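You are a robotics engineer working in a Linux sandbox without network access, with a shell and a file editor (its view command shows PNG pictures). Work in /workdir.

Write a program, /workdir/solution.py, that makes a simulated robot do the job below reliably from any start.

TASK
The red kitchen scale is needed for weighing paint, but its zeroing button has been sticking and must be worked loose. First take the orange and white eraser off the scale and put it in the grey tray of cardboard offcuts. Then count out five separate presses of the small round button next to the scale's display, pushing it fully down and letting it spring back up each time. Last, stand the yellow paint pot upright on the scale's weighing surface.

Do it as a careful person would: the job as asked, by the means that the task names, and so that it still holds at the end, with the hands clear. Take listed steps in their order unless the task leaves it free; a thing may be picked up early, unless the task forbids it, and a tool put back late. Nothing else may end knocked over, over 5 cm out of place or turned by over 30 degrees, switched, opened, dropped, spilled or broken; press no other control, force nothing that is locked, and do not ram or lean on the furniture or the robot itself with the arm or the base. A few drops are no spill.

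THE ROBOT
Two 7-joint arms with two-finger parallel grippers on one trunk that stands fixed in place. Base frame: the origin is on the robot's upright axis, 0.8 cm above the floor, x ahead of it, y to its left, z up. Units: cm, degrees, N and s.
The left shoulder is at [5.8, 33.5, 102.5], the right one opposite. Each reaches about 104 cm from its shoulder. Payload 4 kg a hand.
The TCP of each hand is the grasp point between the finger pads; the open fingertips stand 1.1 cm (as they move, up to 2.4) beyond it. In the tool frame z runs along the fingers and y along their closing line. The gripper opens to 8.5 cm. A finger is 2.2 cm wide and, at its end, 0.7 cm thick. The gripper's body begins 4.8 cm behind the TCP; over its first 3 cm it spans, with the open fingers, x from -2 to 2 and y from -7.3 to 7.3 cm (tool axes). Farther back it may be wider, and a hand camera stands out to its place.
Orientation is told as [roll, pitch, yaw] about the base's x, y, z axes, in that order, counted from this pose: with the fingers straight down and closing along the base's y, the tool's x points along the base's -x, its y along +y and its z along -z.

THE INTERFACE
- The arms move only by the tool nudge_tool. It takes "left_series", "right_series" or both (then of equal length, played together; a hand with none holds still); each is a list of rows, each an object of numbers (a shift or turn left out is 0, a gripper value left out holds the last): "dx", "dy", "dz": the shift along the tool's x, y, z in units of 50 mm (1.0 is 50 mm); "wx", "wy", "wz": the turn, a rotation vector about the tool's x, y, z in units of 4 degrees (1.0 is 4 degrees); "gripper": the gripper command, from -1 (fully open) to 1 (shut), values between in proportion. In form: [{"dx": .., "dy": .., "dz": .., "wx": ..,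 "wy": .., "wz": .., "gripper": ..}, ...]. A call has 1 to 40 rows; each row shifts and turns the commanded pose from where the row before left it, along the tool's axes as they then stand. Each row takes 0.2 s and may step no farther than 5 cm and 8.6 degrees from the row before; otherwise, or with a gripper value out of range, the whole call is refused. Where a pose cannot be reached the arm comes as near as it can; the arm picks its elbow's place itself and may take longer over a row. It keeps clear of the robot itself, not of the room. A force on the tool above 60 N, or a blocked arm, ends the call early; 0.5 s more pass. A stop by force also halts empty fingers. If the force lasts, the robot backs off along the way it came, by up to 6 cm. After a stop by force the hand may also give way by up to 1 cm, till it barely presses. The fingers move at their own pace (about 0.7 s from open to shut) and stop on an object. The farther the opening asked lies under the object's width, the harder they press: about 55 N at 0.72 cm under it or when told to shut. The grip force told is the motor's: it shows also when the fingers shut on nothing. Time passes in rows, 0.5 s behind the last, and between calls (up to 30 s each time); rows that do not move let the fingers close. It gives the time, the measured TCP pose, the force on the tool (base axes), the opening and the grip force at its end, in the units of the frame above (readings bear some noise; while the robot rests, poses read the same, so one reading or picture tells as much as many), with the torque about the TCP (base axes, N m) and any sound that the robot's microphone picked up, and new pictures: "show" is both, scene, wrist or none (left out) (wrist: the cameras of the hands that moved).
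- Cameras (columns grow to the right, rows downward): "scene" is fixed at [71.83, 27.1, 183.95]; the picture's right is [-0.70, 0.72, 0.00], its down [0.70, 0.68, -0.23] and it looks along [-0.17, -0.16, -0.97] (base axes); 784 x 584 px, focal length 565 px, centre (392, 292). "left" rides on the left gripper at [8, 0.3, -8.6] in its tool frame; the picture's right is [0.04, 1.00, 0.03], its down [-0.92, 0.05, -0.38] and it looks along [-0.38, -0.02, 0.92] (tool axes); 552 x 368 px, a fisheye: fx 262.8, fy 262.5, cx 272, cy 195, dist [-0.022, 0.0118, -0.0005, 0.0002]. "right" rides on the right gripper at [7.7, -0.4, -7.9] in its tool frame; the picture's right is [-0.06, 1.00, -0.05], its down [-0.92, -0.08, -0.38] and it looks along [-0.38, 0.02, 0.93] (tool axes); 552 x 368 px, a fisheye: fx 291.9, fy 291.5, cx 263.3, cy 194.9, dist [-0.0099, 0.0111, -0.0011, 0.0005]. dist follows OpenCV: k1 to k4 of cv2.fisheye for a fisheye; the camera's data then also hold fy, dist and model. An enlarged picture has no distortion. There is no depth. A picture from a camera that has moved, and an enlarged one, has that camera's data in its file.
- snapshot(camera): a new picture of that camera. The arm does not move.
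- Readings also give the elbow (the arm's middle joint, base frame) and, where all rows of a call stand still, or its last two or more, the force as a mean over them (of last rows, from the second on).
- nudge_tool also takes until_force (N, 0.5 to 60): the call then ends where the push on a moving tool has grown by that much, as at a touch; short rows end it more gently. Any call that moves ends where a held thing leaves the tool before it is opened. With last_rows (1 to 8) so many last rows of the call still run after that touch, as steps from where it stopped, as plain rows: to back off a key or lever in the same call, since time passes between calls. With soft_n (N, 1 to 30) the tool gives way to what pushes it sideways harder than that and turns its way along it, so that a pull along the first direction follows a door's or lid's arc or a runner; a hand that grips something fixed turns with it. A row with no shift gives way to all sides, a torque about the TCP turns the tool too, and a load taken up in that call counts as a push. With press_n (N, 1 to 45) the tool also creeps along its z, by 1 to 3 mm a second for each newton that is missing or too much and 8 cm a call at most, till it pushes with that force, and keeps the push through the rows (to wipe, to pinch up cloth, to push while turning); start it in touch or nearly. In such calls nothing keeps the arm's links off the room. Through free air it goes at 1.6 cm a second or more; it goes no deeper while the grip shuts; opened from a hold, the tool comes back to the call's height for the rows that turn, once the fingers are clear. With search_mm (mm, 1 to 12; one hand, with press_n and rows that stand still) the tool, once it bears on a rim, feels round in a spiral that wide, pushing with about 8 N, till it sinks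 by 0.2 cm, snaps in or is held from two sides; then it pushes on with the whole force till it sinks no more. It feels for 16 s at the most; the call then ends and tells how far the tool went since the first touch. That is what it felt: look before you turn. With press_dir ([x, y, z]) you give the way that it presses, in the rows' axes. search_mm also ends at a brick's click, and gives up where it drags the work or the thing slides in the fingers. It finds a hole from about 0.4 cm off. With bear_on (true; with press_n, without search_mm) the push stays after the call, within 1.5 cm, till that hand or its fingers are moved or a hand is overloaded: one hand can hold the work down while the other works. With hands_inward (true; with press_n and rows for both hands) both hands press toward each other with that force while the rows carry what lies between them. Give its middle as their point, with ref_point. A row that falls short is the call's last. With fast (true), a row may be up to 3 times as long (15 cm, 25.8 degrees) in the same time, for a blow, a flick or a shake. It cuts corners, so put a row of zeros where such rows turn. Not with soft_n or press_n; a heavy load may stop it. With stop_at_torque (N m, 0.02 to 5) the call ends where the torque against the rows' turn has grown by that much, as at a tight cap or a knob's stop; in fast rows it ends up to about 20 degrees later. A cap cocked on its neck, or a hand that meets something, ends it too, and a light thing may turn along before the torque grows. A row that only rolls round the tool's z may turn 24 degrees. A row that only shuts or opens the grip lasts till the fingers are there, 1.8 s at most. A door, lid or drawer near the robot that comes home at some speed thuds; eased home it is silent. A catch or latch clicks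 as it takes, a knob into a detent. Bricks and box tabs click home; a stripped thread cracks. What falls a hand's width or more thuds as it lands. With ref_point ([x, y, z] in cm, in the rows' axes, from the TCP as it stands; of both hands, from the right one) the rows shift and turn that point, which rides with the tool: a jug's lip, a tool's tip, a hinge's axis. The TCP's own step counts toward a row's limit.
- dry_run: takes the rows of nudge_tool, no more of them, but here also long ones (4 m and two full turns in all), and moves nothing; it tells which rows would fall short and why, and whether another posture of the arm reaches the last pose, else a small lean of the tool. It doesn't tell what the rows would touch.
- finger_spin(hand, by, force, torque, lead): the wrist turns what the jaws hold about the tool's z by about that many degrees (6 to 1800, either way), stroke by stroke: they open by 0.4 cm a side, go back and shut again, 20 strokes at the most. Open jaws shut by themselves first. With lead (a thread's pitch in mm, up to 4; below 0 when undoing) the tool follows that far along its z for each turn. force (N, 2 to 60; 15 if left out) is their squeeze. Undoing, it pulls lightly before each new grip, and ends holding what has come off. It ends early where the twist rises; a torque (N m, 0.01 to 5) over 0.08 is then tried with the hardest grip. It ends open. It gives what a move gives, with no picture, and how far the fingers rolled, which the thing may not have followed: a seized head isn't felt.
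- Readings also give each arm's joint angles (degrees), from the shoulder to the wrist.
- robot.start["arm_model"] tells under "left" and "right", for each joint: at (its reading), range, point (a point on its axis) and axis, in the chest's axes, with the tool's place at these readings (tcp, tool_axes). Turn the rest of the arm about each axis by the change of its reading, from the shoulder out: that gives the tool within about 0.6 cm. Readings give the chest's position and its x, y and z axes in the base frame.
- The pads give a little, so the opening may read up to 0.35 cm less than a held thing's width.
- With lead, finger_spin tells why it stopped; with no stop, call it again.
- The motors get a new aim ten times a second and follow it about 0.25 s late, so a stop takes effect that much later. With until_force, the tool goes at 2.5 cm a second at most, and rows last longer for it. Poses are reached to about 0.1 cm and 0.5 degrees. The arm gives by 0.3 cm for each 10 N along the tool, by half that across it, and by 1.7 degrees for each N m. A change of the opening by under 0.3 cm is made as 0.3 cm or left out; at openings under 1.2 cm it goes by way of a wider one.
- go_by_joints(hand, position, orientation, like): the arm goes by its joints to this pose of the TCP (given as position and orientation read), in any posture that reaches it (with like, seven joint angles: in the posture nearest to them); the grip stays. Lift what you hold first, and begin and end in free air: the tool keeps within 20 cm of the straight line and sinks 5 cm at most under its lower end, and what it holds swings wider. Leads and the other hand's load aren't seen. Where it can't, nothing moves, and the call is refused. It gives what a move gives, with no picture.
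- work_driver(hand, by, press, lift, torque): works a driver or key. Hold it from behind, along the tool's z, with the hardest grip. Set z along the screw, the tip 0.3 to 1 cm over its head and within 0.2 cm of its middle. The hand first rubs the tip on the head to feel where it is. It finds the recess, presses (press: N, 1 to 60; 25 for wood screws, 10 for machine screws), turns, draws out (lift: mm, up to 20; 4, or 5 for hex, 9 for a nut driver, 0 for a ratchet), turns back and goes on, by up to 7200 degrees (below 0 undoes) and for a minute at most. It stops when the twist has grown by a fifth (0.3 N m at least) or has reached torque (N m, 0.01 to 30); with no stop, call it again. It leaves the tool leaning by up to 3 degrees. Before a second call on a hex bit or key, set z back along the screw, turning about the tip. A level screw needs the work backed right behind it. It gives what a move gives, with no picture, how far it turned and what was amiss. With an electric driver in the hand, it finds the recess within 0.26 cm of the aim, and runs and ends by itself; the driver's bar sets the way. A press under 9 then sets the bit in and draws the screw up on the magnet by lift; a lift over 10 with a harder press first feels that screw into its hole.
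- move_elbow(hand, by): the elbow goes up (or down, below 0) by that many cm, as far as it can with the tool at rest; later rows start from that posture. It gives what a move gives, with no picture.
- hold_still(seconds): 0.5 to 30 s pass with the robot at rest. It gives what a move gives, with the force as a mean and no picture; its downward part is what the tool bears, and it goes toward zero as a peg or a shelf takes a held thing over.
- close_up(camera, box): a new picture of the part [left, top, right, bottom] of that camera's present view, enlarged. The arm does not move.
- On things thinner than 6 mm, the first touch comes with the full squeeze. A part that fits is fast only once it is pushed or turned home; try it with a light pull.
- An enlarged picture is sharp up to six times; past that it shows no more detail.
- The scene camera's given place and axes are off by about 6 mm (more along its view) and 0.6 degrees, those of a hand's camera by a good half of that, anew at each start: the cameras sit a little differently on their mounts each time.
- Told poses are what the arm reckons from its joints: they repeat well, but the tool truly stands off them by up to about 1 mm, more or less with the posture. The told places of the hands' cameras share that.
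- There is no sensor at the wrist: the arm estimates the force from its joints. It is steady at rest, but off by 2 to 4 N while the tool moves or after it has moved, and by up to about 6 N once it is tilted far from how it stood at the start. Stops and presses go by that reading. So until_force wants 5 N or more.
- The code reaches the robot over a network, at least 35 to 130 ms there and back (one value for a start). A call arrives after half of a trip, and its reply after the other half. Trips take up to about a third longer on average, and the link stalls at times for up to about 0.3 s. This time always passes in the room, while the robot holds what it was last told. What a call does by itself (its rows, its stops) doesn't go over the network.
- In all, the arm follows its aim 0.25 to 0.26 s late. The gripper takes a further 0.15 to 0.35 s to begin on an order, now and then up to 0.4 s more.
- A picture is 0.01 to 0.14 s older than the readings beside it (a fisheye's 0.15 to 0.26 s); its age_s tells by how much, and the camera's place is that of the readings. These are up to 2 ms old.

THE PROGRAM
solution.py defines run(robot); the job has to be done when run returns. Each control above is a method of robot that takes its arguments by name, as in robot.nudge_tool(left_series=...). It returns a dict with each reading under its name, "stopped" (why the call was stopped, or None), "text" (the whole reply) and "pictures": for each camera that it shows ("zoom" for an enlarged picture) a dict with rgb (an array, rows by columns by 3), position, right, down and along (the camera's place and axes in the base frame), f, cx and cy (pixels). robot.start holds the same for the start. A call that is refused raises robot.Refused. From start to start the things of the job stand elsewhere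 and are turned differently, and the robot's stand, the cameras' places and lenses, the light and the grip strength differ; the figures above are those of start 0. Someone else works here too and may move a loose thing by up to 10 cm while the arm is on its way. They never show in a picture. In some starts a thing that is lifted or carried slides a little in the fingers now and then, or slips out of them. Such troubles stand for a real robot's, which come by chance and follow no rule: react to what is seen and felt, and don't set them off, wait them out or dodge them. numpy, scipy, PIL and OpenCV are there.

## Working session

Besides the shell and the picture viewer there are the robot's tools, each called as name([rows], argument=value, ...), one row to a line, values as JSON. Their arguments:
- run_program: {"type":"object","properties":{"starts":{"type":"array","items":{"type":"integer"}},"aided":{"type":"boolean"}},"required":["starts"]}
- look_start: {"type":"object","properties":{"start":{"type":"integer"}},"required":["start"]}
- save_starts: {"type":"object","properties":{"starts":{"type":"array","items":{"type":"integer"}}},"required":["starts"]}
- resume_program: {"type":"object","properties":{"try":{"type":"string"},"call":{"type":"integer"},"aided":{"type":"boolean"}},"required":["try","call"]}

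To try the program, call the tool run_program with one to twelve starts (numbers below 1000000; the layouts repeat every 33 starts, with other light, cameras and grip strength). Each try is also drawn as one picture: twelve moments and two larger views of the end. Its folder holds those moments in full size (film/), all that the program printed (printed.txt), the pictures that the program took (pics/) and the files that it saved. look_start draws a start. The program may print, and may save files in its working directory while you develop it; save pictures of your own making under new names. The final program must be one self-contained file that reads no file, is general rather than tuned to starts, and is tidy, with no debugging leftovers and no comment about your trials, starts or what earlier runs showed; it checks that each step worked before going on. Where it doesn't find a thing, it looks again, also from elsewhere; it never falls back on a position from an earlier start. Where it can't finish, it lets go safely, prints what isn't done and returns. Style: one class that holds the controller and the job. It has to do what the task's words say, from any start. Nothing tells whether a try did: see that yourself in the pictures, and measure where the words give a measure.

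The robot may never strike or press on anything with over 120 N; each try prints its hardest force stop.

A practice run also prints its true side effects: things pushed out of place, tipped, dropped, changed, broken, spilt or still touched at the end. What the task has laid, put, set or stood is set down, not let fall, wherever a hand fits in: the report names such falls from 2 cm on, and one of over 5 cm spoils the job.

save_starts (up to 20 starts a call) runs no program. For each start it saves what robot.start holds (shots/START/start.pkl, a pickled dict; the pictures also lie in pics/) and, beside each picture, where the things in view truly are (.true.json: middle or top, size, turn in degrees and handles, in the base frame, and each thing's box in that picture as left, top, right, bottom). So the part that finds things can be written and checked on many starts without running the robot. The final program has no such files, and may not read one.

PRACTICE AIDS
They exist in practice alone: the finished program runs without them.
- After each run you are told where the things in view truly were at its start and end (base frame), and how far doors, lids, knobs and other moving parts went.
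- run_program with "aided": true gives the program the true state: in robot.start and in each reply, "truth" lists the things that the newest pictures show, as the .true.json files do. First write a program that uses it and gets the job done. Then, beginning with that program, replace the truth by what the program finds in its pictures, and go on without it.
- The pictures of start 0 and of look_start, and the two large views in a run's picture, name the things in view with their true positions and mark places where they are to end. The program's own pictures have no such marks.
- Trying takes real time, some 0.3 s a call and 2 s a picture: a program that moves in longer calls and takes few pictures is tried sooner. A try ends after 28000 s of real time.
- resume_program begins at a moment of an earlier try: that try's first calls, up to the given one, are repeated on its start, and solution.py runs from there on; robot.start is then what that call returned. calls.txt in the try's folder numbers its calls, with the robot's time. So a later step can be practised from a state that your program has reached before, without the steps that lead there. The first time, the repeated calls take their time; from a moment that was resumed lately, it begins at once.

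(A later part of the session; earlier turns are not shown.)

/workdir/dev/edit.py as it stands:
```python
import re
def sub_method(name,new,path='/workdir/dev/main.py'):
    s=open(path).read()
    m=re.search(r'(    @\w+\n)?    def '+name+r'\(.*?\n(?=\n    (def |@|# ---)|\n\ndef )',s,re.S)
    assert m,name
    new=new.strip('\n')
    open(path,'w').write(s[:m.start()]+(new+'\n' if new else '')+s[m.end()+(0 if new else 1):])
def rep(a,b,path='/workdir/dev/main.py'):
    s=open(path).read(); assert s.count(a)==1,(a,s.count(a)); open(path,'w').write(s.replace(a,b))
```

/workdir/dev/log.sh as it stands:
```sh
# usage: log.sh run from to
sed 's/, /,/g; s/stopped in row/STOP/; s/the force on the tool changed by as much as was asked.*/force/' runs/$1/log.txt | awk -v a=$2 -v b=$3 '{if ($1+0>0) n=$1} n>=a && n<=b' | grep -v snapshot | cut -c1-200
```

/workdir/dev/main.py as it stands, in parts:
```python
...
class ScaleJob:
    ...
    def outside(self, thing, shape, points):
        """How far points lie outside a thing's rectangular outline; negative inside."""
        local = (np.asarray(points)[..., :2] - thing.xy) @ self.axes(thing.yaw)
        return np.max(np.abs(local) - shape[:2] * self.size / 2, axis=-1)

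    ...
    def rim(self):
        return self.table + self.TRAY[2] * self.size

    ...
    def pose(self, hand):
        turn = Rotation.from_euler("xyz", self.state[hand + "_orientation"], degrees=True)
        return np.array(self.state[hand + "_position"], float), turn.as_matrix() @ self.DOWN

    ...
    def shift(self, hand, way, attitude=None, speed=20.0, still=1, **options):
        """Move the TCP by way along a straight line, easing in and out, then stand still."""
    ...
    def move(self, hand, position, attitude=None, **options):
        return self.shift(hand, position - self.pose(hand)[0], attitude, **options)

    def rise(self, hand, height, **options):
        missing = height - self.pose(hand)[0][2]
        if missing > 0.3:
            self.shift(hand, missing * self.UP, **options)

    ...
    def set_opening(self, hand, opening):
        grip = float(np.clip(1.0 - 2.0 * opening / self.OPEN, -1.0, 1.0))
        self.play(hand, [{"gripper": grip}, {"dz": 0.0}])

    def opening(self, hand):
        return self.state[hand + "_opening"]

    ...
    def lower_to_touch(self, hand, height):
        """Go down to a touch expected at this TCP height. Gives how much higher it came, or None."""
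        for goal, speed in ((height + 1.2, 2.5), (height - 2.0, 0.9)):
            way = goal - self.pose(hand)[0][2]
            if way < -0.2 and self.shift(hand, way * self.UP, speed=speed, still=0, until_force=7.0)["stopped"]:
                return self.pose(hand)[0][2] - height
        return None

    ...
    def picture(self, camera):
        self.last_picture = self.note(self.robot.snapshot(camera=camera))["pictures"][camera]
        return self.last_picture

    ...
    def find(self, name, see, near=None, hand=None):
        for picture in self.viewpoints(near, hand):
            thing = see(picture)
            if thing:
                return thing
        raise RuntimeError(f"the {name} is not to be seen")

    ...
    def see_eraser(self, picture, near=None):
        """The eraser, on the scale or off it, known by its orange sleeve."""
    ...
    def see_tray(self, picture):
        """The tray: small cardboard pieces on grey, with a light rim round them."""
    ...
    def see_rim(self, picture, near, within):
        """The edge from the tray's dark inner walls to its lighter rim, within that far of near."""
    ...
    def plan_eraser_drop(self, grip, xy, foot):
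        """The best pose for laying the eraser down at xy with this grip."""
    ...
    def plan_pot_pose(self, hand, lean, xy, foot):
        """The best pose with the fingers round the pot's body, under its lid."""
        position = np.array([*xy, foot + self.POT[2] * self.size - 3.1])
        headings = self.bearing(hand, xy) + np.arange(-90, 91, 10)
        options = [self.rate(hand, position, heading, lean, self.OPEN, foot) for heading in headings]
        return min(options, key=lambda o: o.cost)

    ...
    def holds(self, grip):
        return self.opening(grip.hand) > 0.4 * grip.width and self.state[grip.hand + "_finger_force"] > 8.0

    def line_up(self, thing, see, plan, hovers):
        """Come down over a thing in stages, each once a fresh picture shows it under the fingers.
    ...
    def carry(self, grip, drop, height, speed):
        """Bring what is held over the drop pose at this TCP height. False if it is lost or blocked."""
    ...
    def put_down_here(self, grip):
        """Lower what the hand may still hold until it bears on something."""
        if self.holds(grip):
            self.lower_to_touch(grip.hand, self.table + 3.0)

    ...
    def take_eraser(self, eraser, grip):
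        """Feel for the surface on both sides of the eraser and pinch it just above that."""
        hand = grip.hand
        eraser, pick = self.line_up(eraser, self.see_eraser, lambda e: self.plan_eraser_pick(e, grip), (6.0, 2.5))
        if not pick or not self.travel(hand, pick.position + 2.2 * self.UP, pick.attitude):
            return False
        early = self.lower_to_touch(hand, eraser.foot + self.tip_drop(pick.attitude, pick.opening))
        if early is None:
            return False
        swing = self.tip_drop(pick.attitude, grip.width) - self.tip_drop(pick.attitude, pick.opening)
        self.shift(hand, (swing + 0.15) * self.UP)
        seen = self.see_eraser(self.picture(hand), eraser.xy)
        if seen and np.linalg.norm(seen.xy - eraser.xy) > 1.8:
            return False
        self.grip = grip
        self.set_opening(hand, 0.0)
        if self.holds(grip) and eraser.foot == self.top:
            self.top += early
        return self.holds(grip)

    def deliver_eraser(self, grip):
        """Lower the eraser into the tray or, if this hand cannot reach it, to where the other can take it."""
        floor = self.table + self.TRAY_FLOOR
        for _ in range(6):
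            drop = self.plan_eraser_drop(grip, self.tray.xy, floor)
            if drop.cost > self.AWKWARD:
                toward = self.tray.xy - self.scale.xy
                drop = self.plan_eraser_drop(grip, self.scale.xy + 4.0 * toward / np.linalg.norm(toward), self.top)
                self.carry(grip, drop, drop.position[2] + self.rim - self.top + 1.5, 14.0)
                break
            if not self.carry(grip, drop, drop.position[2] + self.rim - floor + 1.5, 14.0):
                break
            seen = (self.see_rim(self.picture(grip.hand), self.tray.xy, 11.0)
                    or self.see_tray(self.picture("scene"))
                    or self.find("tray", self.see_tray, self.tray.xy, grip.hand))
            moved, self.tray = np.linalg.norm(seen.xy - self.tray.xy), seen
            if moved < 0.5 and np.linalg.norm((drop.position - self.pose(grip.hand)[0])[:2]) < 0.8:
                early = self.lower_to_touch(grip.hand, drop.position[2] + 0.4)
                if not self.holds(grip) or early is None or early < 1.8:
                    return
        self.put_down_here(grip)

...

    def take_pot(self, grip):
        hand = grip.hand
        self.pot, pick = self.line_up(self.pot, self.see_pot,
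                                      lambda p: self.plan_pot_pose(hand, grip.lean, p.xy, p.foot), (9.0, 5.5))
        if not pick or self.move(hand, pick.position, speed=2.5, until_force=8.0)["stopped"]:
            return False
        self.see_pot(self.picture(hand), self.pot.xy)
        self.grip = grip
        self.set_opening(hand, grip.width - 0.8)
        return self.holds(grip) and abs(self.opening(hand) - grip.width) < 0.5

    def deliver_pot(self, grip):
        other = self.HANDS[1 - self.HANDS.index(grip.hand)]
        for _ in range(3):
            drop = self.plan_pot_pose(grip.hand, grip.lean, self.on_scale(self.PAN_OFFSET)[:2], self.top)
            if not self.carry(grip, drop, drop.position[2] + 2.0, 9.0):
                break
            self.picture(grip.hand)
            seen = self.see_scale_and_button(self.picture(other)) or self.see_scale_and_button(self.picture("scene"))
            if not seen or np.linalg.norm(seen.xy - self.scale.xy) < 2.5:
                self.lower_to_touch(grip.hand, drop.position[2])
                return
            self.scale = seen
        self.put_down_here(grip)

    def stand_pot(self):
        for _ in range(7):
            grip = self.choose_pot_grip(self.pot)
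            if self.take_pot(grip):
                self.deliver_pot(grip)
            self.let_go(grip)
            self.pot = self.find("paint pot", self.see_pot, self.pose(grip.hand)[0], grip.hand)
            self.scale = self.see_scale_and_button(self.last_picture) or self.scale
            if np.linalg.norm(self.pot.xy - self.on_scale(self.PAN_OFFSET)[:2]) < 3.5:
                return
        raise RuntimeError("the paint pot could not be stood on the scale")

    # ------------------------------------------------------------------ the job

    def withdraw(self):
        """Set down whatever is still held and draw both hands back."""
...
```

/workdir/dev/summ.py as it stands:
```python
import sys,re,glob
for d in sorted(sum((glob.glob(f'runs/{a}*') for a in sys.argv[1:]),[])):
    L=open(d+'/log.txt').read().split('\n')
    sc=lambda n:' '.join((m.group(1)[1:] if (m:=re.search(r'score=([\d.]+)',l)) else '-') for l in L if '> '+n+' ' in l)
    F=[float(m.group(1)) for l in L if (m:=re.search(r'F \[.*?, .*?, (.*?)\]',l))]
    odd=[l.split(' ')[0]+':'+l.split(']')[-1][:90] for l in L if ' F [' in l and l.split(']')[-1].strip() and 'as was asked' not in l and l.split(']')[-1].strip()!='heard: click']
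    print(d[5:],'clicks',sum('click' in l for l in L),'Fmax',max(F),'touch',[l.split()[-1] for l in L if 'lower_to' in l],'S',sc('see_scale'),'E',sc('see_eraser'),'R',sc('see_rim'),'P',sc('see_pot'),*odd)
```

View /workdir/dev/w.png

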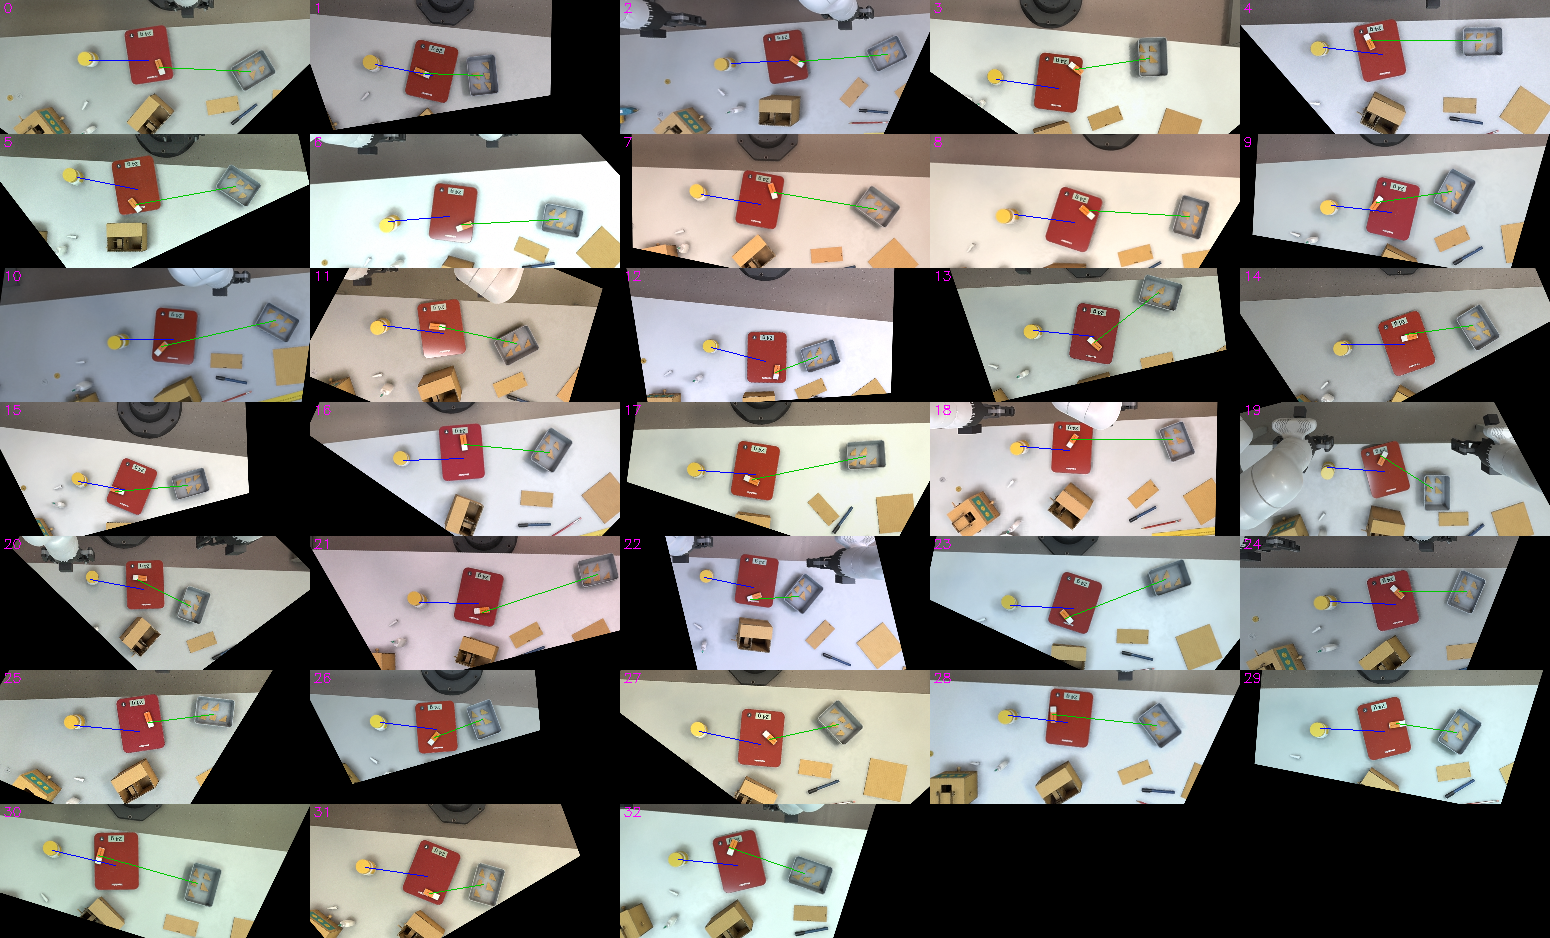

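```bash
cd /workdir && cat > /tmp/e.py <<'E'
import sys; sys.path.insert(0,'/workdir/dev')
from edit import *
sub_method('carry','''
    def has_moved(self, thing, see, hand):
        """A last look before the fingers shut."""
        seen = see(self.picture(hand), thing.xy)
        return bool(seen) and np.linalg.norm(seen.xy - thing.xy) > 1.6
''')
rep('''        seen = self.see_eraser(self.picture(hand), eraser.xy)
        if seen and np.linalg.norm(seen.xy - eraser.xy) > 1.8:
            return False
''','''        if self.has_moved(eraser, self.see_eraser, hand):
            return False
''')
sub_method('deliver_eraser','''
    def carry_eraser(self, grip, drop, foot):
        """Bring the eraser over a pose on the surface at foot, just above the rim. False if it is lost."""
        goal = drop.position + (self.rim - foot + 1.0) * self.UP
        self.rise(grip.hand, goal[2], speed=8.0)
        if self.holds(grip):
            self.move(grip.hand, goal, drop.attitude, speed=14.0)
        return self.holds(grip)

    def deliver_eraser(self, grip):
        """Lower the eraser into the tray or, if this hand cannot reach it, to where the other can take it."""
        floor = self.table + self.TRAY_FLOOR
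        for _ in range(6):
            drop = self.plan_eraser_drop(grip, self.tray.xy, floor)
            if drop.cost > self.AWKWARD:
                toward = self.tray.xy - self.scale.xy
                drop = self.plan_eraser_drop(grip, self.scale.xy + 4.0 * toward / np.linalg.norm(toward), self.top)
                self.carry_eraser(grip, drop, self.top)
                break
            if not self.carry_eraser(grip, drop, floor):
                break
            seen = (self.see_rim(self.picture(grip.hand), self.tray.xy, 11.0)
                    or self.see_tray(self.picture("scene"))
                    or self.find("tray", self.see_tray, self.tray.xy, grip.hand))
            moved, self.tray = np.linalg.norm(seen.xy - self.tray.xy), seen
            if moved < 0.5 and np.linalg.norm((drop.position - self.pose(grip.hand)[0])[:2]) < 0.8:
                early = self.lower_to_touch(grip.hand, drop.position[2] + 0.4)
                if not self.holds(grip) or early is None or early < 1.8:
                    return
        self.put_down_here(grip)
''')
sub_method('take_pot','''
    def take_pot(self, grip):
        hand = grip.hand
        self.pot, pick = self.line_up(self.pot, self.see_pot,
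                                      lambda p: self.plan_pot_pose(hand, grip.lean, p.xy, p.foot), (9.0, 5.5))
        if not pick or self.move(hand, pick.position, speed=2.5, until_force=8.0)["stopped"]:
            return False
        if self.has_moved(self.pot, self.see_pot, hand):
            return False
        self.grip = grip
        self.set_opening(hand, grip.width - 0.8)
        grip.on_body = self.opening(hand)
        return self.holds(grip) and abs(grip.on_body - grip.width) < 0.6

    def holds_pot_body(self, grip):
        """False also where the pot has slid down so far that the fingers have its narrower lid."""
        return self.holds(grip) and self.opening(grip.hand) > grip.on_body - 0.2

    def carry_pot(self, grip, drop):
        """Bring the pot over the drop pose in short strides, feeling for a slip or a touch.

        After either it ends where the pot can stand clear of the scale's edge, and gives False.
        """
        hand, goal = grip.hand, drop.position + 2.0 * self.UP
        self.rise(hand, goal[2], speed=8.0)
        safe = self.pose(hand)[0]
        strides = int(np.linalg.norm(goal - safe) / 3.0) + 1
        sound = self.holds_pot_body(grip)
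        while sound and strides:
            position, attitude = self.pose(hand)
            turn = Rotation.from_rotvec(Rotation.from_matrix(attitude.T @ drop.attitude).as_rotvec() / strides)
            reply = self.shift(hand, (goal - position) / strides, attitude @ turn.as_matrix(),
                               speed=2.5, still=0, until_force=7.0)
            sound, strides = not reply["stopped"] and self.holds_pot_body(grip), strides - 1
            if abs(self.outside(self.scale, self.SCALE, self.pose(hand)[0])) > grip.width / 2 + 0.8:
                safe = self.pose(hand)[0]
        if not sound and self.holds(grip):
            self.move(hand, safe, speed=2.5, until_force=7.0)
        return sound
''')
rep('''            if not self.carry(grip, drop, drop.position[2] + 2.0, 9.0):
                break
            self.picture(grip.hand)
''','''            if not self.carry_pot(grip, drop):
                break
''')
E
python3 /tmp/e.py && cat dev/main.py dev/tail.py > solution.py && python3 -c "import solution"
```

```text
(no output)
```

run_program(starts=[5,2,3,4,6,7,8,9])

```text
start 5: the program ran to its end; ended at 151 s after 90 calls; force stops 0; side effects: offcut tipped; picture: runs/008_start5/film.png
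truly, at the start (base frame, cm): eraser middle [69.7, -2.8, 80.1], turned 40.0 degrees; offcut tray top [62.1, 39.1, 78.0], turned -124.0 degrees; kitchen scale tare button middle [53.6, -9.7, 79.6], slid to -0.0 (shut 0.0, open 0.2); yellow paint pot middle [58.3, -27.6, 80.7], turned -100.0 degrees; kitchen scale pan top [63.2, -2.4, 79.5], turned -81.0 degrees; cardboard offcut middle [58.1, 37.0, 78.2], turned -125.0 degrees; kitchen scale middle [61.4, -2.7, 78.5], turned -81.0 degrees; yellow paint lid middle [58.3, -27.6, 83.5], turned -100.0 degrees; cardboard offcut middle [63.7, 37.8, 78.2], turned -121.0 degrees; offcut tray middle [62.1, 39.1, 79.7], turned -124.0 degrees; cardboard offcut middle [60.4, 40.5, 78.2], turned -133.0 degrees; cardboard offcut middle [66.0, 41.2, 78.2], turned -128.0 degrees; cardboard offcut middle [62.7, 43.9, 78.2], turned -135.0 degrees; cardboard strip middle [79.9, -5.1, 87.3], turned -88.0 degrees; open cardboard box middle [82.5, -5.1, 82.4], turned -90.0 degrees; cardboard top panel middle [87.0, 25.9, 77.8], turned -75.0 degrees
truly, at the end (base frame, cm): eraser middle [62.3, 39.7, 78.9], turned 60.0 degrees; offcut tray top [62.0, 39.1, 78.0], turned -123.0 degrees; kitchen scale tare button middle [53.6, -9.7, 79.6], slid to -0.0 (shut 0.0, open 0.2); yellow paint pot middle [62.3, -2.0, 82.5], turned -76.0 degrees; kitchen scale pan top [63.2, -2.4, 79.5], turned -81.0 degrees; cardboard offcut middle [58.0, 37.0, 78.2], turned -125.0 degrees; cardboard offcut middle [60.3, 40.5, 78.2], turned -133.0 degrees; offcut tray middle [62.0, 39.1, 79.7], turned -123.0 degrees; cardboard offcut middle [63.6, 37.8, 78.5], turned -121.0 degrees; cardboard offcut middle [62.3, 44.0, 78.1], turned -91.0 degrees; cardboard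 offcut middle [65.9, 41.2, 78.2], turned -128.0 degrees
truly, parts that move: kitchen scale tare button slides from 0 (shut) to 2 (open) mm: -0 at the start, -0 to 2.1 on the way, -0 at the end; cardboard paddle slides from -6 (shut) to 1 (open) mm: -0.1 at the start, -0.1 to -0.1 on the way, -0.1 at the end; open box crank turns from 0 (shut) to 360 (open) degrees: -0 at the start, -0 to -0 on the way, -0 at the end; coin bank drawer slides from 0 (shut) to 84 (open) mm: 0 at the start, 0 to 0 on the way, 0 at the end
Done: put the eraser in the tray
Done: press the button five times
Done: stand the paint pot on the scale

start 2: the program ran to its end; ended at 198 s after 120 calls; force stops 0; side effects: none; picture: runs/008_start2/film.png
truly, at the start (base frame, cm): eraser middle [65.7, 15.5, 74.1], turned 55.0 degrees; offcut tray top [62.8, 52.3, 72.2], turned -64.0 degrees; kitchen scale tare button middle [56.4, 4.1, 73.6], slid to -0.0 (shut 0.0, open 0.2); yellow paint pot middle [66.5, -13.1, 74.6], turned -89.0 degrees; kitchen scale pan top [65.4, 10.7, 73.5], turned -81.0 degrees; yellow paint lid middle [66.5, -13.1, 77.2], turned -89.0 degrees; cardboard offcut middle [62.6, 48.2, 72.3], turned -65.0 degrees; cardboard offcut middle [60.9, 51.6, 72.3], turned -74.0 degrees; offcut tray middle [62.8, 52.3, 73.7], turned -64.0 degrees; cardboard offcut middle [59.3, 55.0, 72.3], turned -76.0 degrees; cardboard offcut middle [64.6, 53.0, 72.3], turned -62.0 degrees; cardboard offcut middle [63.0, 56.4, 72.3], turned -68.0 degrees; kitchen scale middle [63.7, 10.5, 72.7], turned -81.0 degrees; cardboard top panel middle [78.8, 38.3, 72.0], turned -41.0 degrees; glue tip cap middle [78.1, -16.7, 72.3], turned 48.0 degrees; cardboard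 strip middle [82.6, 9.5, 80.7], turned -92.0 degrees
truly, at the end (base frame, cm): eraser middle [63.5, 52.3, 73.0], turned 24.0 degrees; offcut tray top [62.8, 52.3, 72.2], turned -64.0 degrees; kitchen scale tare button middle [56.4, 4.1, 73.6], slid to -0.0 (shut 0.0, open 0.2); yellow paint pot middle [64.6, 11.1, 76.3], turned -48.0 degrees; kitchen scale pan top [65.4, 10.7, 73.5], turned -81.0 degrees; cardboard offcut middle [62.6, 48.2, 72.3], turned -65.0 degrees; cardboard offcut middle [60.9, 51.6, 72.3], turned -74.0 degrees; yellow paint lid middle [64.6, 11.1, 78.9], turned -48.0 degrees; cardboard offcut middle [59.3, 55.0, 72.3], turned -76.0 degrees; offcut tray middle [62.8, 52.3, 73.7], turned -64.0 degrees; cardboard offcut middle [64.6, 53.0, 72.3], turned -62.0 degrees; cardboard offcut middle [63.0, 56.4, 72.3], turned -68.0 degrees; kitchen scale middle [63.7, 10.5, 72.7], turned -81.0 degrees; coin middle [73.6, -39.3, 71.9], turned -30.0 degrees
truly, parts that move: kitchen scale tare button slides from 0 (shut) to 2 (open) mm: -0 at the start, -0 to 1.9 on the way, -0 at the end; open box crank turns from 0 (shut) to 360 (open) degrees: -0 at the start, -0 to -0 on the way, -0 at the end; cardboard paddle slides from -6 (shut) to 1 (open) mm: -0.1 at the start, -0.1 to -0.1 on the way, -0.1 at the end; coin bank drawer slides from 0 (shut) to 78 (open) mm: 0 at the start, 0 to 0 on the way, 0 at the end; push rod slides from 0 (shut) to 23 (open) mm: -0.1 at the start, -0.1 to -0.1 on the way, -0.1 at the end
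Done: put the eraser in the tray
Done: press the button five times
Done: stand the paint pot on the scale

start 3: the program ran to its end; ended at 175 s after 112 calls; force stops 0; side effects: eraser was let fall 3 cm into its place; picture: runs/008_start3/film.png
truly, at the start (base frame, cm): eraser middle [69.3, 1.1, 83.9], turned -128.0 degrees; offcut tray top [64.5, 32.2, 81.7], turned 3.0 degrees; kitchen scale tare button middle [65.2, -10.8, 83.3], slid to -0.0 (shut 0.0, open 0.2); yellow paint pot middle [73.3, -32.1, 84.5], turned -101.0 degrees; kitchen scale pan top [77.0, -6.2, 83.2], turned -97.0 degrees; cardboard offcut middle [60.1, 29.8, 81.9], turned -9.0 degrees; cardboard offcut middle [60.3, 34.3, 81.9], turned -1.0 degrees; cardboard offcut middle [64.4, 30.0, 81.9], turned -7.0 degrees; offcut tray middle [64.5, 32.2, 83.4], turned 3.0 degrees; cardboard offcut middle [64.6, 34.5, 81.9], turned 5.0 degrees; cardboard offcut middle [68.7, 30.2, 81.9], turned 2.0 degrees
truly, at the end (base frame, cm): eraser middle [67.5, 30.2, 82.6], turned -94.0 degrees; offcut tray top [64.8, 31.4, 81.7], turned 0.0 degrees; kitchen scale tare button middle [65.2, -10.8, 83.3], slid to -0.0 (shut 0.0, open 0.2); yellow paint pot middle [76.4, -6.1, 86.5], turned -81.0 degrees; kitchen scale pan top [77.0, -6.2, 83.2], turned -97.0 degrees; cardboard offcut middle [60.7, 33.6, 81.9], turned -4.0 degrees; cardboard offcut middle [60.3, 29.1, 81.9], turned -12.0 degrees; offcut tray middle [64.8, 31.4, 83.4], turned 0.0 degrees; cardboard offcut middle [64.7, 33.9, 81.9], turned 0.0 degrees; cardboard offcut middle [64.6, 29.2, 81.9], turned -9.0 degrees; cardboard offcut middle [68.8, 29.2, 81.9], turned -2.0 degrees
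truly, parts that move: kitchen scale tare button slides from 0 (shut) to 2 (open) mm: -0 at the start, -0 to 2.1 on the way, -0 at the end; cardboard paddle slides from -7 (shut) to 1 (open) mm: -0.1 at the start, -0.1 to -0.1 on the way, -0.1 at the end; open box crank turns from 0 (shut) to 360 (open) degrees: -0 at the start, -0 to -0 on the way, -0 at the end; coin tipper turns from 0 (shut) to 62 (open) degrees: -0 at the start, -0 to -0 on the way, -0 at the end; coin bank drawer slides from 0 (shut) to 88 (open) mm: 0 at the start, 0 to 0 on the way, 0 at the end; coin bank crank turns from 0 (shut) to 360 (open) degrees: -0 at the start, -0 to -0 on the way, -0 at the end
Done: put the eraser in the tray
Done: press the button five times
Done: stand the paint pot on the scale

start 4: the program ran to its end; ended at 151 s after 91 calls; force stops 0; side effects: none; picture: runs/008_start4/film.png
truly, at the start (base frame, cm): eraser middle [57.2, -4.9, 84.0], turned -154.0 degrees; offcut tray top [57.2, 41.0, 81.9], turned -89.0 degrees; kitchen scale tare button middle [53.0, -8.3, 83.5], slid to -0.0 (shut 0.0, open 0.2); yellow paint pot middle [60.1, -24.8, 84.7], turned -106.0 degrees; kitchen scale pan top [62.7, -0.3, 83.4], turned -78.0 degrees; yellow paint lid middle [60.1, -24.8, 87.6], turned -106.0 degrees; kitchen scale middle [60.8, -0.7, 82.4], turned -78.0 degrees; cardboard offcut middle [55.0, 36.8, 82.1], turned -90.0 degrees; cardboard offcut middle [54.9, 41.1, 82.1], turned -98.0 degrees; offcut tray middle [57.2, 41.0, 83.6], turned -89.0 degrees; cardboard offcut middle [59.4, 40.8, 82.1], turned -86.0 degrees; cardboard offcut middle [54.8, 45.4, 82.1], turned -100.0 degrees; cardboard offcut middle [59.3, 45.1,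 82.1], turned -93.0 degrees
truly, at the end (base frame, cm): eraser middle [56.7, 40.5, 82.9], turned -172.0 degrees; offcut tray top [57.2, 41.0, 81.9], turned -89.0 degrees; kitchen scale tare button middle [53.0, -8.3, 83.5], slid to -0.0 (shut 0.0, open 0.2); yellow paint pot middle [62.4, -0.3, 86.6], turned -84.0 degrees; kitchen scale pan top [62.7, -0.3, 83.4], turned -78.0 degrees; cardboard offcut middle [55.0, 36.8, 82.1], turned -90.0 degrees; cardboard offcut middle [54.9, 41.1, 82.1], turned -98.0 degrees; offcut tray middle [57.2, 41.0, 83.6], turned -89.0 degrees; cardboard offcut middle [54.8, 45.4, 82.1], turned -100.0 degrees; cardboard offcut middle [59.4, 40.8, 82.1], turned -86.0 degrees; cardboard offcut middle [59.3, 45.1, 82.1], turned -93.0 degrees
truly, parts that move: kitchen scale tare button slides from 0 (shut) to 2 (open) mm: -0 at the start, -0 to 2.1 on the way, -0 at the end; open box crank turns from 0 (shut) to 360 (open) degrees: -0 at the start, -0 to -0 on the way, -0 at the end; cardboard paddle slides from -7 (shut) to 1 (open) mm: -0.1 at the start, -0.1 to -0.1 on the way, -0.1 at the end; coin bank drawer slides from 0 (shut) to 88 (open) mm: 0 at the start, 0 to 0 on the way, 0 at the end
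Done: put the eraser in the tray
Done: press the button five times
Done: stand the paint pot on the scale

start 6: the program ran to its end; ended at 164 s after 100 calls; force stops 0; side effects: none; picture: runs/008_start6/film.png
truly, at the start (base frame, cm): eraser middle [78.1, 3.5, 83.6], turned -69.0 degrees; offcut tray top [75.7, 44.2, 81.5], turned 79.0 degrees; kitchen scale tare button middle [62.8, -6.0, 83.1], slid to -0.0 (shut 0.0, open 0.2); yellow paint pot middle [76.6, -27.1, 84.3], turned -81.0 degrees; kitchen scale pan top [74.7, -1.6, 83.0], turned -98.0 degrees; yellow paint lid middle [76.6, -27.1, 87.2], turned -81.0 degrees; kitchen scale middle [72.8, -1.3, 82.0], turned -98.0 degrees
truly, at the end (base frame, cm): eraser middle [76.1, 43.9, 82.5], turned -9.0 degrees; offcut tray top [75.7, 44.3, 81.5], turned 79.0 degrees; kitchen scale tare button middle [62.8, -6.0, 83.1], slid to -0.0 (shut 0.0, open 0.2); yellow paint pot middle [74.1, -1.6, 86.2], turned -62.0 degrees; kitchen scale pan top [74.7, -1.6, 83.0], turned -98.0 degrees; cardboard offcut middle [72.7, 40.6, 81.7], turned 75.0 degrees
truly, parts that move: kitchen scale tare button slides from 0 (shut) to 2 (open) mm: -0 at the start, -0 to 2.2 on the way, -0 at the end; cardboard paddle slides from -7 (shut) to 1 (open) mm: -0.1 at the start, -0.1 to -0.1 on the way, -0.1 at the end; open box crank turns from 0 (shut) to 360 (open) degrees: -0 at the start, -0 to -0 on the way, -0 at the end; coin bank drawer slides from 0 (shut) to 88 (open) mm: 0 at the start, 0 to 0 on the way, 0 at the end; coin tipper turns from 0 (shut) to 62 (open) degrees: -0 at the start, -0 to -0 on the way, -0 at the end; coin bank crank turns from 0 (shut) to 360 (open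) degrees: -0 at the start, -0 to -0 on the way, -0 at the end; push rod slides from -1 (shut) to 26 (open) mm: -0.1 at the start, -0.1 to -0.1 on the way, -0.1 at the end
Done: put the eraser in the tray
Done: press the button five times
Done: stand the paint pot on the scale

start 7: the program ran to its end; ended at 172 s after 106 calls; force stops 0; side effects: none; picture: runs/008_start7/film.png
truly, at the start (base frame, cm): eraser middle [64.6, 4.7, 81.0], turned 18.0 degrees; offcut tray top [71.5, 47.9, 79.0], turned -127.0 degrees; kitchen scale tare button middle [58.3, -4.7, 80.5], slid to -0.0 (shut 0.0, open 0.2); yellow paint pot middle [65.4, -25.7, 81.7], turned -85.0 degrees; kitchen scale pan top [69.8, -1.1, 80.4], turned -100.0 degrees; yellow paint lid middle [65.4, -25.7, 84.5], turned -85.0 degrees; cardboard offcut middle [67.5, 46.0, 79.2], turned -128.0 degrees; kitchen scale middle [68.0, -0.8, 79.5], turned -100.0 degrees; offcut tray middle [71.5, 47.9, 80.6], turned -127.0 degrees; cardboard offcut middle [73.1, 46.4, 79.2], turned -124.0 degrees; cardboard offcut middle [69.9, 49.3, 79.2], turned -136.0 degrees
truly, at the end (base frame, cm): eraser middle [72.1, 47.7, 79.9], turned -35.0 degrees; offcut tray top [71.6, 47.9, 79.0], turned -127.0 degrees; kitchen scale tare button middle [58.3, -4.7, 80.5], slid to -0.0 (shut 0.0, open 0.2); yellow paint pot middle [69.2, -1.0, 83.5], turned -70.0 degrees; kitchen scale pan top [69.8, -1.1, 80.4], turned -100.0 degrees; cardboard offcut middle [67.6, 46.0, 79.2], turned -128.0 degrees
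truly, parts that move: kitchen scale tare button slides from 0 (shut) to 2 (open) mm: -0 at the start, -0 to 2.1 on the way, -0 at the end; cardboard paddle slides from -6 (shut) to 1 (open) mm: -0.1 at the start, -0.1 to -0.1 on the way, -0.1 at the end; open box crank turns from 0 (shut) to 360 (open) degrees: -0 at the start, -0 to -0 on the way, -0 at the end; coin bank drawer slides from 0 (shut) to 84 (open) mm: 0 at the start, 0 to 0 on the way, 0 at the end
Done: put the eraser in the tray
Done: press the button five times
Done: stand the paint pot on the scale

start 8: the program ran to its end; ended at 156 s after 91 calls; force stops 0; side effects: none; picture: runs/008_start8/film.png
truly, at the start (base frame, cm): eraser middle [72.3, 7.1, 83.0], turned 48.0 degrees; offcut tray top [74.6, 49.1, 80.9], turned 164.0 degrees; kitchen scale tare button middle [64.7, -1.4, 82.5], slid to -0.0 (shut 0.0, open 0.2); yellow paint pot middle [73.7, -24.5, 83.7], turned -86.0 degrees; kitchen scale pan top [77.0, 0.7, 82.4], turned -108.0 degrees; yellow paint lid middle [73.7, -24.5, 86.6], turned -86.0 degrees; kitchen scale middle [75.2, 1.3, 81.4], turned -108.0 degrees
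truly, at the end (base frame, cm): eraser middle [74.7, 49.2, 81.9], turned 73.0 degrees; offcut tray top [74.6, 49.1, 80.9], turned 164.0 degrees; kitchen scale tare button middle [64.7, -1.4, 82.5], slid to -0.0 (shut 0.0, open 0.2); yellow paint pot middle [76.5, 0.9, 85.6], turned -68.0 degrees; kitchen scale pan top [77.0, 0.7, 82.4], turned -108.0 degrees; cardboard offcut middle [73.8, 47.0, 81.1], turned 166.0 degrees
truly, parts that move: kitchen scale tare button slides from 0 (shut) to 2 (open) mm: -0 at the start, -0 to 2.1 on the way, -0 at the end; open box crank turns from 0 (shut) to 360 (open) degrees: -0 at the start, -0 to -0 on the way, -0 at the end; cardboard paddle slides from -7 (shut) to 1 (open) mm: -0.1 at the start, -0.1 to -0.1 on the way, -0.1 at the end; coin bank drawer slides from 0 (shut) to 87 (open) mm: 0 at the start, 0 to 0 on the way, 0 at the end; coin bank crank turns from 0 (shut) to 360 (open) degrees: -0 at the start, -0 to -0 on the way, -0 at the end
Done: put the eraser in the tray
Done: press the button five times
Done: stand the paint pot on the scale

start 9: the program ran to its end; ended at 209 s after 153 calls; force stops 0; side effects: none; picture: runs/008_start9/film.png
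truly, at the start (base frame, cm): eraser middle [68.7, -2.7, 83.7], turned 142.0 degrees; offcut tray top [64.1, 29.0, 81.5], turned 151.0 degrees; kitchen scale tare button middle [60.6, 0.6, 83.1], slid to -0.0 (shut 0.0, open 0.2); yellow paint pot middle [70.1, -21.7, 84.3], turned -73.0 degrees; kitchen scale pan top [72.8, 3.7, 83.0], turned -104.0 degrees
truly, at the end (base frame, cm): eraser middle [64.1, 29.6, 82.5], turned -124.0 degrees; offcut tray top [64.1, 29.0, 81.5], turned 151.0 degrees; kitchen scale tare button middle [60.6, 0.6, 83.1], slid to -0.0 (shut 0.0, open 0.2); yellow paint pot middle [72.2, -1.4, 86.2], turned -57.0 degrees; kitchen scale pan top [72.8, 3.7, 83.0], turned -104.0 degrees; cardboard offcut middle [61.6, 32.9, 81.7], turned 150.0 degrees; offcut tray middle [64.1, 29.0, 83.2], turned 151.0 degrees; cardboard offcut middle [62.8, 27.1, 81.7], turned 153.0 degrees; cardboard offcut middle [65.3, 30.9, 81.7], turned 142.0 degrees; cardboard offcut middle [66.6, 25.0, 81.7], turned 147.0 degrees; cardboard offcut middle [69.1, 28.8, 81.7], turned 139.0 degrees
truly, parts that move: kitchen scale tare button slides from 0 (shut) to 2 (open) mm: -0 at the start, -0 to 2.1 on the way, -0 at the end; open box crank turns from 0 (shut) to 360 (open) degrees: -0 at the start, -0 to -0 on the way, -0 at the end; cardboard paddle slides from -7 (shut) to 1 (open) mm: -0.1 at the start, -0.1 to -0.1 on the way, -0.1 at the end; push rod slides from -1 (shut) to 26 (open) mm: -0.1 at the start, -0.1 to -0.1 on the way, -0.1 at the end; coin tipper turns from 0 (shut) to 62 (open) degrees: -0 at the start, -0 to -0 on the way, -0 at the end; coin bank drawer slides from 0 (shut) to 88 (open) mm: 0 at the start, 0 to 0 on the way,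 0 at the end; coin bank crank turns from 0 (shut) to 360 (open) degrees: -0 at the start, -0 to -0 on the way, -0 at the end
Done: put the eraser in the tray
Done: press the button five times
Stopped: the paint pot could not be stood on the scale. Not done: stand the paint pot on the scale
```

```bash
cd /workdir && python3 dev/summ.py 008; sh dev/log.sh 008_start9 62 112 | cut -c1-150
```

```text
008_start2 clicks 5 Fmax 15.2 touch ['0.35', '-0.18', 'None', '0.08'] S .72 .66 - .85 .84 .67 .81 - .63 .84 E .47 .49 .41 .38 .49 R .74 .60 .56 .70 P .79 .86 .86 .85 .71 .87 .86 .81 .57 .87 85: right hand out of reach, approached as far as the arm can: row 6 (row 6: joint 1 at its e 86: right hand out of reach, approached as far as the arm can: row 2 (row 2: joint 1 at its e 87: right hand out of reach, approached as far as the arm can: row 2 (row 2: joint 1 at its e 88: right hand out of reach, approached as far as the arm can: row 2 (row 2: joint 1 at its e 89: right hand out of reach, approached as far as the arm can: row 2 (row 2: joint 1 at its e 94: right hand out of reach, approached as far as the arm can: row 6 (row 6: joint 1 at its e
008_start3 clicks 5 Fmax 15.9 touch ['0.32', '2.68', '2.67', '2.71', '2.67', '2.72', '2.53', '0.07'] S .78 - .38 .81 .83 - - .83 E .39 .36 .33 .25 .36 R .51 .42 .44 .44 .45 .44 .44 .64 P .85 .87 .85 .51 .91
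008_start4 clicks 5 Fmax 18.3 touch ['-0.19', '0.27', '-0.01'] S .79 .59 .68 .87 .58 .87 E .39 .46 .44 .45 .42 R .71 .54 .68 P .84 .88 .85 .46 .89
008_start5 clicks 5 Fmax 15.9 touch ['0.20', '0.09', '0.08'] S .82 .54 .77 .86 .50 .86 E .41 .44 .43 .35 .43 R .72 .65 .73 P .80 .84 .78 .51 .87
008_start6 clicks 5 Fmax 12.1 touch ['0.82', '-0.04', '0.07'] S .71 - - .82 - .78 .82 - - .83 E .22 .32 .29 .25 .28 R .75 .57 .57 .73 P .86 .80 .76 .48 .85
008_start7 clicks 5 Fmax 13.4 touch ['0.76', '-0.08', '0.06'] S .80 .61 .68 .83 .83 .56 .84 E .38 .35 - .39 .34 .30 .35 .31 R .71 .41 .31 .59 .51 .73 P .88 .90 .89 .77 .90
008_start8 clicks 5 Fmax 10.8 touch ['0.40', '0.17', '0.00'] S .75 .36 .44 .84 .33 .73 .83 E .37 .39 .32 .34 .39 R .68 .58 .74 P .81 .85 .85 .53 .87
008_start9 clicks 5 Fmax 24.1 touch ['2.39', '-0.01', '-0.06'] S .82 - - .82 .81 .83 - .77 .78 .81 .81 .81 .81 .81 .81 E .51 .43 .37 .38 .39 R .73 .50 .47 .68 P .84 .83 .84 .74 .85 .43 - .66 .43 - .68 .42 - .67 .42 - .65 .43 - .68 .42 - .70 90: right hand out of reach, approached as far as the arm can: row 3 (row 3: joint 1 at its e 91: right hand out of reach, approached as far as the arm can: row 2 (row 2: joint 1 at its e 97: right hand out of reach, approached as far as the arm can: row 4 (row 4: joint 1 at its e 98: right hand out of reach, approached as far as the arm can: row 2 (row 2: joint 1 at its e 99: right hand out of reach, approached as far as the arm can: row 2 (row 2: joint 1 at its e 100: right hand out of reach, approached as far as the arm can: row 2 (row 2: joint 1 at its e 101: right hand out of reach, approached as far as the arm can: row 1 (row 1: joint 1 at its e
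62 93.8 l 9 [60.78,0.77,85.49] [0,0,149] F [-2.2,3.4,13.5] o 0.0 50.6 j [56,0,70,1] heard: click
63 95.1 l 4 [60.78,0.77,85.48] [0,0,149] F [-1.4,3.2,15.8] o 0.0 51.1 j [57,0,69,1]
64 96.5 l 4 [60.77,0.78,85.48] [0,1,149] F [-0.8,2.4,19.1] o 0.0 50.9 j [57,0,69,1]
65 98.7 l 8 [60.8,0.7,86.52] [0,0,149] F [-0.5,0.8,-0.8] o 0.0 48.0 j [55,0,71,1]
66 100.0 l 4 [60.72,0.78,86.53] [0,0,149] F [-0.5,-0.4,-0.9] o 0.0 48.6 j [56,0,71,1]
67 102.4 l 9 [60.72,0.77,85.5] [0,0,149] F [-2.6,2.2,13.4] o 0.0 51.0 j [57,0,70,1] heard: click
68 103.7 l 4 [60.71,0.78,85.49] [0,0,149] F [-1.3,0.4,15.7] o 0.0 51.3 j [57,0,69,1]
69 105.1 l 4 [60.71,0.78,85.49] [0,0,149] F [-2.8,1.3,19.9] o 0.0 50.6 j [57,0,69,1]
70 107.2 l 8 [60.7,0.79,86.58] [0,0,149] F [-0.7,0.0,-0.1] o 0.0 47.9 j [56,0,71,1]
71 108.8 l 5 [60.65,0.78,95.11] [0,0,149] F [1.1,0.3,0.3] o 0.0 48.2 j [47,0,83,1]
72 110.6 l 2 [60.65,0.78,95.08] [0,0,149] F [1.2,0.5,0.0] o 8.52 0.1 j [47,0,83,1]
   > choose_pot_grip {hand=right lean=25 width=6.33 release=3.50 cost=1.12}
73 114.0 l 14 [41.99,33.53,117.05] [0,35,155] F [1.1,-0.3,-0.9] o 8.52 0.1 j [106,-19,62,44]
74 117.1 r 12 [70.66,-22.61,95.19] [0,25,-170] F [-1.7,-1.1,-0.9] o 8.52 0.1 j [82,48,48,-31]
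75 118.1 r 2 [70.52,-22.6,91.47] [0,25,-170] F [-0.9,-1.0,-0.2] o 8.52 0.0 j [85,50,43,-34]
   > see_pot {xy=[70.16,-21.52] yaw=0 score=0.83 foot=81.12}
77 119.2 r 2 [70.22,-21.46,90.4] [0,25,-169] F [-0.3,-1.6,-0.6] o 8.52 0.0 j [86,51,42,-35]
   > see_pot {xy=[70.2,-21.48] yaw=0 score=0.84 foot=81.12}
79 122.6 r 14 [70.15,-21.53,84.87] [0,25,-169] F [-0.6,-2.0,-1.2] o 8.52 0.0 j [90,57,35,-40]
   > see_pot {xy=[70.24,-21.44] yaw=0 score=0.74 foot=81.12}
81 124.8 r 2 [70.16,-21.55,84.91] [0,25,-169] F [-0.3,-1.5,-1.4] o 6.12 36.5 j [90,57,35,-40]
82 126.5 r 6 [70.19,-21.53,88.95] [0,25,-169] F [-0.8,-0.6,-4.0] o 6.12 36.9 j [87,52,40,-36]
83 128.7 r 8 [70.38,-18.72,88.81] [0,25,-168] F [-0.9,-2.0,-2.5] o 6.12 36.6 j [86,53,41,-36]
84 130.9 r 8 [70.73,-15.8,88.84] [0,25,-165] F [-2.7,-1.7,-3.1] o 6.12 36.5 j [83,53,42,-36]
85 133.0 r 8 [70.92,-13.04,88.88] [0,25,-163] F [-1.4,-2.5,-2.9] o 6.12 36.0 j [81,54,44,-36]
86 135.2 r 8 [71.29,-10.16,88.9] [0,25,-161] F [-1.0,-1.8,-3.3] o 6.12 36.5 j [78,53,45,-34]
87 137.3 r 8 [71.55,-7.36,88.89] [0,25,-159] F [-0.4,-2.3,-2.6] o 6.12 35.9 j [75,56,48,-34]
88 139.5 r 8 [71.82,-4.54,88.9] [0,25,-157] F [-0.8,-0.7,-3.7] o 6.12 37.2 j [72,65,55,-36]
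89 141.7 r 8 [72.07,-1.69,88.93] [0,25,-155] F [-1.0,-1.3,-3.4] o 6.12 36.2 j [68,82,68,-39]
90 142.8 r 8 [72.2,-1.43,88.91] [0,25,-155] F [-1.0,-0.7,-3.6] o 6.12 36.7 j [68,91,75,-40] right hand out of reach,approached as far as the arm can: 
91 143.8 r 13 [72.31,-1.4,88.96] [0,25,-155] F [-1.2,-0.5,-3.8] o 6.12 35.9 j [67,92,75,-39] right hand out of reach,approached as far as the arm can:
   > see_scale None
   > see_scale {xy=[71.28,4.1] yaw=-13.39 length=23.73 width=18.29 fill=0.75 score=0.77}
94 145.3 r 4 [72.32,-1.38,88.14] [0,25,-155] F [-1.5,-1.1,-4.0] o 6.12 36.4 j [68,93,75,-40]
95 148.5 r 21 [72.35,-1.32,86.84] [0,25,-155] F [-1.1,-0.9,-1.1] o 6.12 36.6 j [68,93,74,-40] STOP 13 (right hand): force
   > lower_to_touch -0.06
96 149.9 r 2 [72.35,-1.32,86.84] [0,25,-155] F [-0.9,-0.9,-1.4] o 8.52 0.1 j [68,93,74,-40]
97 151.2 r 7 [72.38,-1.59,90.16] [0,26,-155] F [-0.6,0.1,-2.7] o 8.52 0.0 j [67,91,76,-39] right hand out of reach,approached as far as the arm can: r
98 152.2 r 5 [72.41,-1.66,91.11] [0,25,-155] F [0.0,-0.8,-2.1] o 8.52 0.0 j [66,90,76,-39] right hand out of reach,approached as far as the arm can: r
99 153.2 r 7 [72.09,-1.93,92.18] [0,25,-155] F [-0.5,0.5,-2.3] o 8.52 0.0 j [65,89,78,-38] right hand out of reach,approached as far as the arm can: r
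100 154.1 r 6 [71.81,-2.35,93.38] [-1,24,-156] F [-0.9,0.2,-1.6] o 8.52 0.0 j [65,87,78,-38] right hand out of reach,approached as far as the arm can:
101 154.9 r 6 [71.65,-2.52,94.15] [-1,24,-156] F [-0.6,-0.4,-1.6] o 8.52 0.0 j [64,86,79,-37] right hand out of reach,approached as far as the arm can
   > see_pot {xy=[72.2,-1.2] yaw=0 score=0.85 foot=83.10}
   > see_scale {xy=[70.89,4.35] yaw=-14.04 length=23.48 width=18.10 fill=0.62 score=0.78}
   > choose_pot_grip {hand=left lean=20 width=6.33 release=3.50 cost=0.50}
103 156.2 r 2 [71.68,-2.76,95.12] [-1,24,-157] F [-0.3,-1.2,-2.2] o 8.52 0.0 j [63,85,80,-36]
104 159.7 r 15 [42.17,-33.35,117.28] [1,35,-154] F [-0.7,0.3,-1.8] o 8.52 0.0 j [106,57,97,-38]
105 163.5 l 16 [72.27,-1.15,95.91] [0,20,152] F [-0.2,1.8,2.1] o 8.52 0.1 j [47,-3,62,2]
   > see_pot {xy=[72.88,-1.32] yaw=0 score=0.43 foot=83.10}
107 164.7 l 2 [72.85,-1.28,92.44] [0,20,152] F [0.4,-0.7,-0.2] o 8.52 0.0 j [48,-3,59,2]
   > see_pot None
109 165.8 l 2 [72.85,-1.28,92.44] [0,20,152] F [0.6,-0.8,-0.6] o 8.52 0.1 j [48,-3,59,2]
110 167.1 l 4 [72.88,-1.29,95.09] [0,20,152] F [0.9,0.4,-1.2] o 8.52 0.0 j [44,-3,63,2]
111 168.9 l 6 [68.7,0.91,102.84] [0,17,153] F [0.7,0.5,-0.7] o 8.52 0.0 j [44,-3,74,2]
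   > see_pot {xy=[72.2,-1.2] yaw=0 score=0.66 foot=83.10}
   > see_scale {xy=[71.1,4.16] yaw=-13.78 length=22.55 width=17.42 fill=0.80 score=0.81}
   > choose_pot_grip {hand=left lean=20 width=6.33 release=3.50 cost=0.50}
```

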